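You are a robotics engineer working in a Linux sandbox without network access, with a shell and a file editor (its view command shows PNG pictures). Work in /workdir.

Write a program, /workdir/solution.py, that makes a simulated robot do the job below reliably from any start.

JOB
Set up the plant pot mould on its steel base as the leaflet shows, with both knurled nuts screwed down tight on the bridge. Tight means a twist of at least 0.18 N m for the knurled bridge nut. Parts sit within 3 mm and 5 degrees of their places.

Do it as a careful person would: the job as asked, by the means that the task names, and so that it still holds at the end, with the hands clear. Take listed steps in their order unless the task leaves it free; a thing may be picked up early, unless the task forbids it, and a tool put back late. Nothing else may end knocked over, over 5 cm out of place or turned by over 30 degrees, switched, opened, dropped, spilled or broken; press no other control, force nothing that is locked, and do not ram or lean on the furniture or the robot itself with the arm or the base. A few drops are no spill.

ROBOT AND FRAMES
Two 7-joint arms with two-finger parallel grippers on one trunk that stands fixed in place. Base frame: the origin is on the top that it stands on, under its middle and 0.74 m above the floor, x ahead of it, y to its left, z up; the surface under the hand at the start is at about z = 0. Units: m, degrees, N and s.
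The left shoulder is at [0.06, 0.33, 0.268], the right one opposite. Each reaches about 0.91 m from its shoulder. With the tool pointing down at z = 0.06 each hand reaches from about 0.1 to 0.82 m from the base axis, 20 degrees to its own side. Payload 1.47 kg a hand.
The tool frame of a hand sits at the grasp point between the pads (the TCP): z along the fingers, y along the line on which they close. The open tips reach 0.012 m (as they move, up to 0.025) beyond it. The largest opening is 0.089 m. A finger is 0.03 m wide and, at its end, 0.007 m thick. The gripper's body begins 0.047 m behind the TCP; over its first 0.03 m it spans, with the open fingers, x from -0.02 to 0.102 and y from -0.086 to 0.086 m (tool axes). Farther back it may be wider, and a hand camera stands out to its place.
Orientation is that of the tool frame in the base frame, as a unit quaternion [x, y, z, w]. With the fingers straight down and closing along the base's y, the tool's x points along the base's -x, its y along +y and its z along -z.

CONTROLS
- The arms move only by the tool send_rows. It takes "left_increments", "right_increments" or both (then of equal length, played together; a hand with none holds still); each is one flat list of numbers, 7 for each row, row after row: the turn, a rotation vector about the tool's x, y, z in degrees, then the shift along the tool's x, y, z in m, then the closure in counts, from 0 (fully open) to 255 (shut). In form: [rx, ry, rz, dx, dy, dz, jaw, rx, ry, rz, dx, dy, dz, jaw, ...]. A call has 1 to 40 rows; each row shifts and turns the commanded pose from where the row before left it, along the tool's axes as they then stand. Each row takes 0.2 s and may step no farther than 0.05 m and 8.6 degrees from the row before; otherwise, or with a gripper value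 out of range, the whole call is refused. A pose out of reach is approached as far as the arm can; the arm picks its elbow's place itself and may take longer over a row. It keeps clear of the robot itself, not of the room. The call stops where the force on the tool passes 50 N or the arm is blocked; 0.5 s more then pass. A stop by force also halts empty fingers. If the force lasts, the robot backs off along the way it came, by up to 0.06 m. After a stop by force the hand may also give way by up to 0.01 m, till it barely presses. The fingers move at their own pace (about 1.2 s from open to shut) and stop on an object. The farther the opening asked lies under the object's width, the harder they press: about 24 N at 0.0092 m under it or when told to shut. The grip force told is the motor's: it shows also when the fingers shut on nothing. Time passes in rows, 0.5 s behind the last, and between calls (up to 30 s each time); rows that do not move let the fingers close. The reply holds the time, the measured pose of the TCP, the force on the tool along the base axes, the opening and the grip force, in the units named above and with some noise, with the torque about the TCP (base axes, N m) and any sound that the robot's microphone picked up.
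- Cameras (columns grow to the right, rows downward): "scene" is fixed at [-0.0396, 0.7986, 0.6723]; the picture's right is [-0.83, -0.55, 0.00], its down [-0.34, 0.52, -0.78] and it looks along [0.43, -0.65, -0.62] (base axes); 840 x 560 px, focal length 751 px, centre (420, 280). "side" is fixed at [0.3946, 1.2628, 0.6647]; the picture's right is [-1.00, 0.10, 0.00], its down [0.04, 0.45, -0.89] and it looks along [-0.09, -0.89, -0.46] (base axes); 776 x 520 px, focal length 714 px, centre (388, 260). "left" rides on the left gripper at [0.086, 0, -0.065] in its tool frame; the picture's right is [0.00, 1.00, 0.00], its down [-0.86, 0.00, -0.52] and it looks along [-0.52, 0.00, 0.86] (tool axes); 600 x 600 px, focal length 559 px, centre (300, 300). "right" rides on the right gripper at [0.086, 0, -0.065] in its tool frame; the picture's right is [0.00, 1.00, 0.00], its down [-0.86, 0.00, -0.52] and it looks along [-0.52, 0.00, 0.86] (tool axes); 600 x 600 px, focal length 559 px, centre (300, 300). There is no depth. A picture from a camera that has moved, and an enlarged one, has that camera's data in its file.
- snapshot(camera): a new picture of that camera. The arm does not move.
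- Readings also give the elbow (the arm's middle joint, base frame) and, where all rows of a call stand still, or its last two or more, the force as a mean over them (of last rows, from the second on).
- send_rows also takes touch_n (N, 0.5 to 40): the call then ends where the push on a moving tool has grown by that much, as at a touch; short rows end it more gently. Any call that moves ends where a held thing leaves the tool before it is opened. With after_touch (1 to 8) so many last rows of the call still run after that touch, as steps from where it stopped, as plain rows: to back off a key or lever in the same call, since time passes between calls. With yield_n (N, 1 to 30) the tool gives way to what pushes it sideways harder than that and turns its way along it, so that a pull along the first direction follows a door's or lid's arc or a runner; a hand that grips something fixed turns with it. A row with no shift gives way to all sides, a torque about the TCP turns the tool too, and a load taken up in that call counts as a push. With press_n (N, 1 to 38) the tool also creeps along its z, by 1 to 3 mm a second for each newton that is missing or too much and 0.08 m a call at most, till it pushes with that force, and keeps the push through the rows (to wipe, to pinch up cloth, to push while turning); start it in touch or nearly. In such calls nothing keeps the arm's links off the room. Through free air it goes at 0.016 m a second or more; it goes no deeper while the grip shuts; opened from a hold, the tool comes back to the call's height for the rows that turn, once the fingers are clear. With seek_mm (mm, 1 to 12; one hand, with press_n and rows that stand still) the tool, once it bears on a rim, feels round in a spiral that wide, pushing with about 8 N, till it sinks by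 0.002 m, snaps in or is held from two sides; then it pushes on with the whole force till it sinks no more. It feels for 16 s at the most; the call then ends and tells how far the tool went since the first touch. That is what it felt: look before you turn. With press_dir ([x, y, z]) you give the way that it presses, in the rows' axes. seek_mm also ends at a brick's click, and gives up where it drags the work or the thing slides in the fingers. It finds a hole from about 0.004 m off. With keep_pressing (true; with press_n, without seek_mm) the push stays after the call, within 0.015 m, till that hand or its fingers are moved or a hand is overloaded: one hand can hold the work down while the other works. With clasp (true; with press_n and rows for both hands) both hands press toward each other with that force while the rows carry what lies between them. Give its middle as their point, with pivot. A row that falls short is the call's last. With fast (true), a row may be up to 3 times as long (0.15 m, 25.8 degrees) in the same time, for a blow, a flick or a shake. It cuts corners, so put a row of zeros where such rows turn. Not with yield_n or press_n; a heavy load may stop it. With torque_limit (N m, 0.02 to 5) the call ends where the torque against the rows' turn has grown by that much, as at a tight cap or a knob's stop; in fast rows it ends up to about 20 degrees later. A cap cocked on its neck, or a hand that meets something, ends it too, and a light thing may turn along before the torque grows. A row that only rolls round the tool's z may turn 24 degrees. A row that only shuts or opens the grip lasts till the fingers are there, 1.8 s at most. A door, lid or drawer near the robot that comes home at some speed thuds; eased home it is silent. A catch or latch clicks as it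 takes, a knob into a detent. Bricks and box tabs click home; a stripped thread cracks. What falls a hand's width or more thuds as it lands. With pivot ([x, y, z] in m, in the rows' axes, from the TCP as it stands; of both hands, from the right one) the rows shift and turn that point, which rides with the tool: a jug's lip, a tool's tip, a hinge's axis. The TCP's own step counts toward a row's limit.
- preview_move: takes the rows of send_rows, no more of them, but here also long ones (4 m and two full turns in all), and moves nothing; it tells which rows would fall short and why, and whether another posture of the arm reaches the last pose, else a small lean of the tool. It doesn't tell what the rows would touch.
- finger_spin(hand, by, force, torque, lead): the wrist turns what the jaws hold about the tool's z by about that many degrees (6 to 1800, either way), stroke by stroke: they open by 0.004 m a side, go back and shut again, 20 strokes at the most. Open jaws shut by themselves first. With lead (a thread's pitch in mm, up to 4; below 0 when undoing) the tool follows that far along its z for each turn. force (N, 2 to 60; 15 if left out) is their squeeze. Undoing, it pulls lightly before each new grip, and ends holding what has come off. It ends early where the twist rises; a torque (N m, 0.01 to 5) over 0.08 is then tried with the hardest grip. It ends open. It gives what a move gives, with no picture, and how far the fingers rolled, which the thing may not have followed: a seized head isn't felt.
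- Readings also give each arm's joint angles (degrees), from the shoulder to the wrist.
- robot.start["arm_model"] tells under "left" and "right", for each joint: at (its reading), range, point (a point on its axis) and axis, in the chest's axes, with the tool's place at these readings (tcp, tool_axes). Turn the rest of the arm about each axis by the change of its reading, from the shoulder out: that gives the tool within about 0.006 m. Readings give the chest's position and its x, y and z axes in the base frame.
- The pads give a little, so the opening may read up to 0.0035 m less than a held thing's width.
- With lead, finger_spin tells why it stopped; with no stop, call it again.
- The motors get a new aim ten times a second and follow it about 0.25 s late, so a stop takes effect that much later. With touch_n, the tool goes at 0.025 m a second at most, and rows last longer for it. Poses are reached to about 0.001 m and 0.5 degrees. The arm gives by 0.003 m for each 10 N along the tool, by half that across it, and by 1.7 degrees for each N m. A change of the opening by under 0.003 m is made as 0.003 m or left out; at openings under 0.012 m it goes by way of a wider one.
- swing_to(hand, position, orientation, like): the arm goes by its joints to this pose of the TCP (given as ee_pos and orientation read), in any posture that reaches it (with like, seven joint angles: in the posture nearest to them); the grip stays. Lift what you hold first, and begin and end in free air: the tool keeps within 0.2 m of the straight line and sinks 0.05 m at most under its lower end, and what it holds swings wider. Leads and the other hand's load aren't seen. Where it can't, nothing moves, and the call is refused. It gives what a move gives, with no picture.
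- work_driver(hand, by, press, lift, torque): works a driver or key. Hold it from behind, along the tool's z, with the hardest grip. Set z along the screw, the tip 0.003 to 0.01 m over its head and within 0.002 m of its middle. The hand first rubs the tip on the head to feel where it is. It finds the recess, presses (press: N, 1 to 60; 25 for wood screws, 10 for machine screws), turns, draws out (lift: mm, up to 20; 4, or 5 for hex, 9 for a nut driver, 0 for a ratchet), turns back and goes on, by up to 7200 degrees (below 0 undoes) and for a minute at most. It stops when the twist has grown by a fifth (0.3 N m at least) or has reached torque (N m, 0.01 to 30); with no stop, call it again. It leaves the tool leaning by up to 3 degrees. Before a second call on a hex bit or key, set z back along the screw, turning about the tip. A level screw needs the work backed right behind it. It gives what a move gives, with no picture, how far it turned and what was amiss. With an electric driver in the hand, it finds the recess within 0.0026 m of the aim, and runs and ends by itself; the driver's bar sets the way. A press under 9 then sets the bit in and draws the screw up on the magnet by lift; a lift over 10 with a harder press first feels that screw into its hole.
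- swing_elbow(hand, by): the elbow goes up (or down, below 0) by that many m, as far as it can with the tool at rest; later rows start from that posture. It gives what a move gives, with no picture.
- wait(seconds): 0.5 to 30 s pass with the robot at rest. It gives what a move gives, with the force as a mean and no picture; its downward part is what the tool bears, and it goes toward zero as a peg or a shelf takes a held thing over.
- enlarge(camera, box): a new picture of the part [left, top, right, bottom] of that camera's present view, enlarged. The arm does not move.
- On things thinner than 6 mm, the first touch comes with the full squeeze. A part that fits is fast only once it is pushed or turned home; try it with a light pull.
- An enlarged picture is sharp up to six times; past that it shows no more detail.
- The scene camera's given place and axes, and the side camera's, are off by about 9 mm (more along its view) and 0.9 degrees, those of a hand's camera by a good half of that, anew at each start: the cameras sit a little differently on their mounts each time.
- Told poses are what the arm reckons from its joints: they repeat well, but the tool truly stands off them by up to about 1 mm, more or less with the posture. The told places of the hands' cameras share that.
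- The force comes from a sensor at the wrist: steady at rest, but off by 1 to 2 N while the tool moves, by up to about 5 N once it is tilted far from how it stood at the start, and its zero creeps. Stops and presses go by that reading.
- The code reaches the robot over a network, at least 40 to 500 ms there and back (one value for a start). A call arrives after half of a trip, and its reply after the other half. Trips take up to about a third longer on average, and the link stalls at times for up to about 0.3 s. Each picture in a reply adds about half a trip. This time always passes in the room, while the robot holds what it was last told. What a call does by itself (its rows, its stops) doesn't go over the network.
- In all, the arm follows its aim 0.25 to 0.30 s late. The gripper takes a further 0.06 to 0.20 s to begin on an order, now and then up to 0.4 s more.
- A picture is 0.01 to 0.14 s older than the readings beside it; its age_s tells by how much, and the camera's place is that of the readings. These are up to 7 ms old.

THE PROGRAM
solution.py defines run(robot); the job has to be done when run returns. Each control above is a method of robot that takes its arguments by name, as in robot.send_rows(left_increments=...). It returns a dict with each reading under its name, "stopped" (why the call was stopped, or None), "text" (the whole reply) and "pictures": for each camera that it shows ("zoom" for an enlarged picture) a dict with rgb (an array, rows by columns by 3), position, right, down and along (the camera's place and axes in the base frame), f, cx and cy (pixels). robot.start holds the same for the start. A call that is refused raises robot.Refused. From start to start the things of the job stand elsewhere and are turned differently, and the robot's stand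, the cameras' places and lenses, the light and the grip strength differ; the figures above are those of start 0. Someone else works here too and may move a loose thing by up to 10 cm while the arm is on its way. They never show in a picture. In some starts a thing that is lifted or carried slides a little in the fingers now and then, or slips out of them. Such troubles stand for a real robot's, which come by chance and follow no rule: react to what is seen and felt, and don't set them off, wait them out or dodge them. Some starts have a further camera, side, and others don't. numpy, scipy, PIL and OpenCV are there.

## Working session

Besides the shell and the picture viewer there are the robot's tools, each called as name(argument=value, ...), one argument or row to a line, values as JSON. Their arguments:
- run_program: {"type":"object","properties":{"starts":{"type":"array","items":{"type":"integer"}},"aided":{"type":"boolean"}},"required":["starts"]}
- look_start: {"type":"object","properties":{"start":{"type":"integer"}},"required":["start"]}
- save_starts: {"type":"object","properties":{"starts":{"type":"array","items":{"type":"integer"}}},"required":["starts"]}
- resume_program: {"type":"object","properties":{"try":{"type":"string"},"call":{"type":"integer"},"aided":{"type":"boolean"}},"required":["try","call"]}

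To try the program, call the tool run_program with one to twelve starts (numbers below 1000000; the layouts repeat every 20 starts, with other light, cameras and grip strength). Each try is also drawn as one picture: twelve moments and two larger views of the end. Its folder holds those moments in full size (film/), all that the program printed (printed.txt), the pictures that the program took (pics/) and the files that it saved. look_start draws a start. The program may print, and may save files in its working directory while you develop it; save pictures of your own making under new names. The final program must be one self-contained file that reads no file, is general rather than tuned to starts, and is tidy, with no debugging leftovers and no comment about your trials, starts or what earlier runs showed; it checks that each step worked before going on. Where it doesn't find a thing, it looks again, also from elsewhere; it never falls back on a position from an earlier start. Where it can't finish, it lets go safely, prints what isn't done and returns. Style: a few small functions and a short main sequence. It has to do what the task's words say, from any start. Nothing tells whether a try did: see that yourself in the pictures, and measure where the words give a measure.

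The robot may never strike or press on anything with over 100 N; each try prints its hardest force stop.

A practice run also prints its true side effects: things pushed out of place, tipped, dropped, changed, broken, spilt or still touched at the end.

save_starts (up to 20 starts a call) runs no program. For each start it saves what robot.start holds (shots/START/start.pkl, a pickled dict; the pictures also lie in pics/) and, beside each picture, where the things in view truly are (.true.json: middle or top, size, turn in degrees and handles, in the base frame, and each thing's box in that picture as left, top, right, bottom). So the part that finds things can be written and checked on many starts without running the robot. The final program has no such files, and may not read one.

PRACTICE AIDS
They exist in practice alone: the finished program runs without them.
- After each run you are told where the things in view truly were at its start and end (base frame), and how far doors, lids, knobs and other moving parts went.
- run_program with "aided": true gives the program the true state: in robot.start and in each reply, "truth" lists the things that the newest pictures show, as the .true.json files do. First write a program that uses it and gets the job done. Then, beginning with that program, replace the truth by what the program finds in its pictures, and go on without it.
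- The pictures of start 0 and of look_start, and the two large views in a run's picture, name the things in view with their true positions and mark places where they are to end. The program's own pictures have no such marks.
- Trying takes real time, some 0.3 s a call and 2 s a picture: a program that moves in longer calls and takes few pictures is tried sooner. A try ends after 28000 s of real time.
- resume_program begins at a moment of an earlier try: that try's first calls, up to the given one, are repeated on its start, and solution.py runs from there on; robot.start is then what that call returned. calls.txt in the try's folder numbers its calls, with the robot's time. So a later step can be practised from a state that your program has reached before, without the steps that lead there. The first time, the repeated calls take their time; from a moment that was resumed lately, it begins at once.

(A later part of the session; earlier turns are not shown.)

```bash
cd /workdir; for d in runs/053_start* runs/054_start*; do echo "$(basename $d): lost=$(grep -c "in the fingers" $d/printed.txt) moved=$(grep -c "where it was" $d/printed.txt) other=$(grep -v -e "in the fingers" -e "where it was" -e "is set up" $d/printed.txt | wc -l) done=$(grep -c 'is set up' $d/printed.txt) spins=$(grep -c finger_spin $d/calls.txt) same=$(cmp -s $d/solution.py solution.py && echo y || echo n)"; done; cat runs/053_start*/printed.txt runs/054_start*/printed.txt | sort | uniq -c; md5sum solution.py; grep -nE "open\(|pickle|json|imwrite|\.save\(|truth|np\.load" solution.py; grep -nE "^(import|from) " solution.py; python3 -m py_compile solution.py && echo compiles; grep -n "in the fingers" solution.py
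```

```text
053_start100: lost=3 moved=1 other=0 done=1 spins=4 same=y
053_start101: lost=0 moved=1 other=0 done=1 spins=4 same=y
053_start102: lost=0 moved=0 other=0 done=1 spins=8 same=y
053_start103: lost=0 moved=1 other=0 done=1 spins=4 same=y
053_start104: lost=1 moved=0 other=0 done=1 spins=5 same=y
053_start105: lost=0 moved=0 other=0 done=1 spins=4 same=y
053_start106: lost=0 moved=0 other=0 done=1 spins=4 same=y
053_start107: lost=0 moved=0 other=0 done=1 spins=4 same=y
053_start108: lost=2 moved=0 other=0 done=1 spins=4 same=y
053_start109: lost=0 moved=0 other=0 done=1 spins=4 same=y
053_start110: lost=0 moved=0 other=0 done=1 spins=4 same=y
053_start111: lost=1 moved=0 other=0 done=1 spins=4 same=y
054_start112: lost=0 moved=0 other=0 done=1 spins=4 same=y
054_start113: lost=0 moved=0 other=0 done=1 spins=4 same=y
054_start114: lost=0 moved=0 other=0 done=1 spins=6 same=y
054_start115: lost=2 moved=0 other=0 done=1 spins=4 same=y
054_start116: lost=4 moved=0 other=0 done=1 spins=5 same=y
054_start117: lost=0 moved=1 other=0 done=1 spins=4 same=y
054_start118: lost=1 moved=0 other=0 done=1 spins=6 same=y
054_start119: lost=0 moved=1 other=0 done=1 spins=4 same=y
      4 Looking again: the bridge isn't in the fingers.
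      2 Looking again: the collar isn't where it was.
      1 Looking again: the core isn't in the fingers.
      3 Looking again: the half isn't in the fingers.
      3 Looking again: the half isn't where it was.
      6 Looking again: the nut isn't in the fingers.
     20 The mould is set up.
263842812343c6e6912f624a39b40f8e  solution.py
6:import functools
7:import itertools
9:import cv2
10:import numpy as np
11:from numpy.linalg import inv, norm
12:from scipy.linalg import eigh
13:from scipy.spatial import ConvexHull
14:from scipy.spatial.transform import Rotation
compiles
552:    """How a held part lies in the fingers, in which it may have slid or swung: the tool's pose in its frame."""
561:        raise Trouble(f"the {part.name} can't be made out in the fingers")
593:            raise Trouble(f"the {lost.name} isn't in the fingers")
1130:    for early in (12 * MM, 40 * MM):            # if it touches early at two spots, it has swung in the fingers
1210:    """See how the held part lies in the fingers and where the base is."""
```

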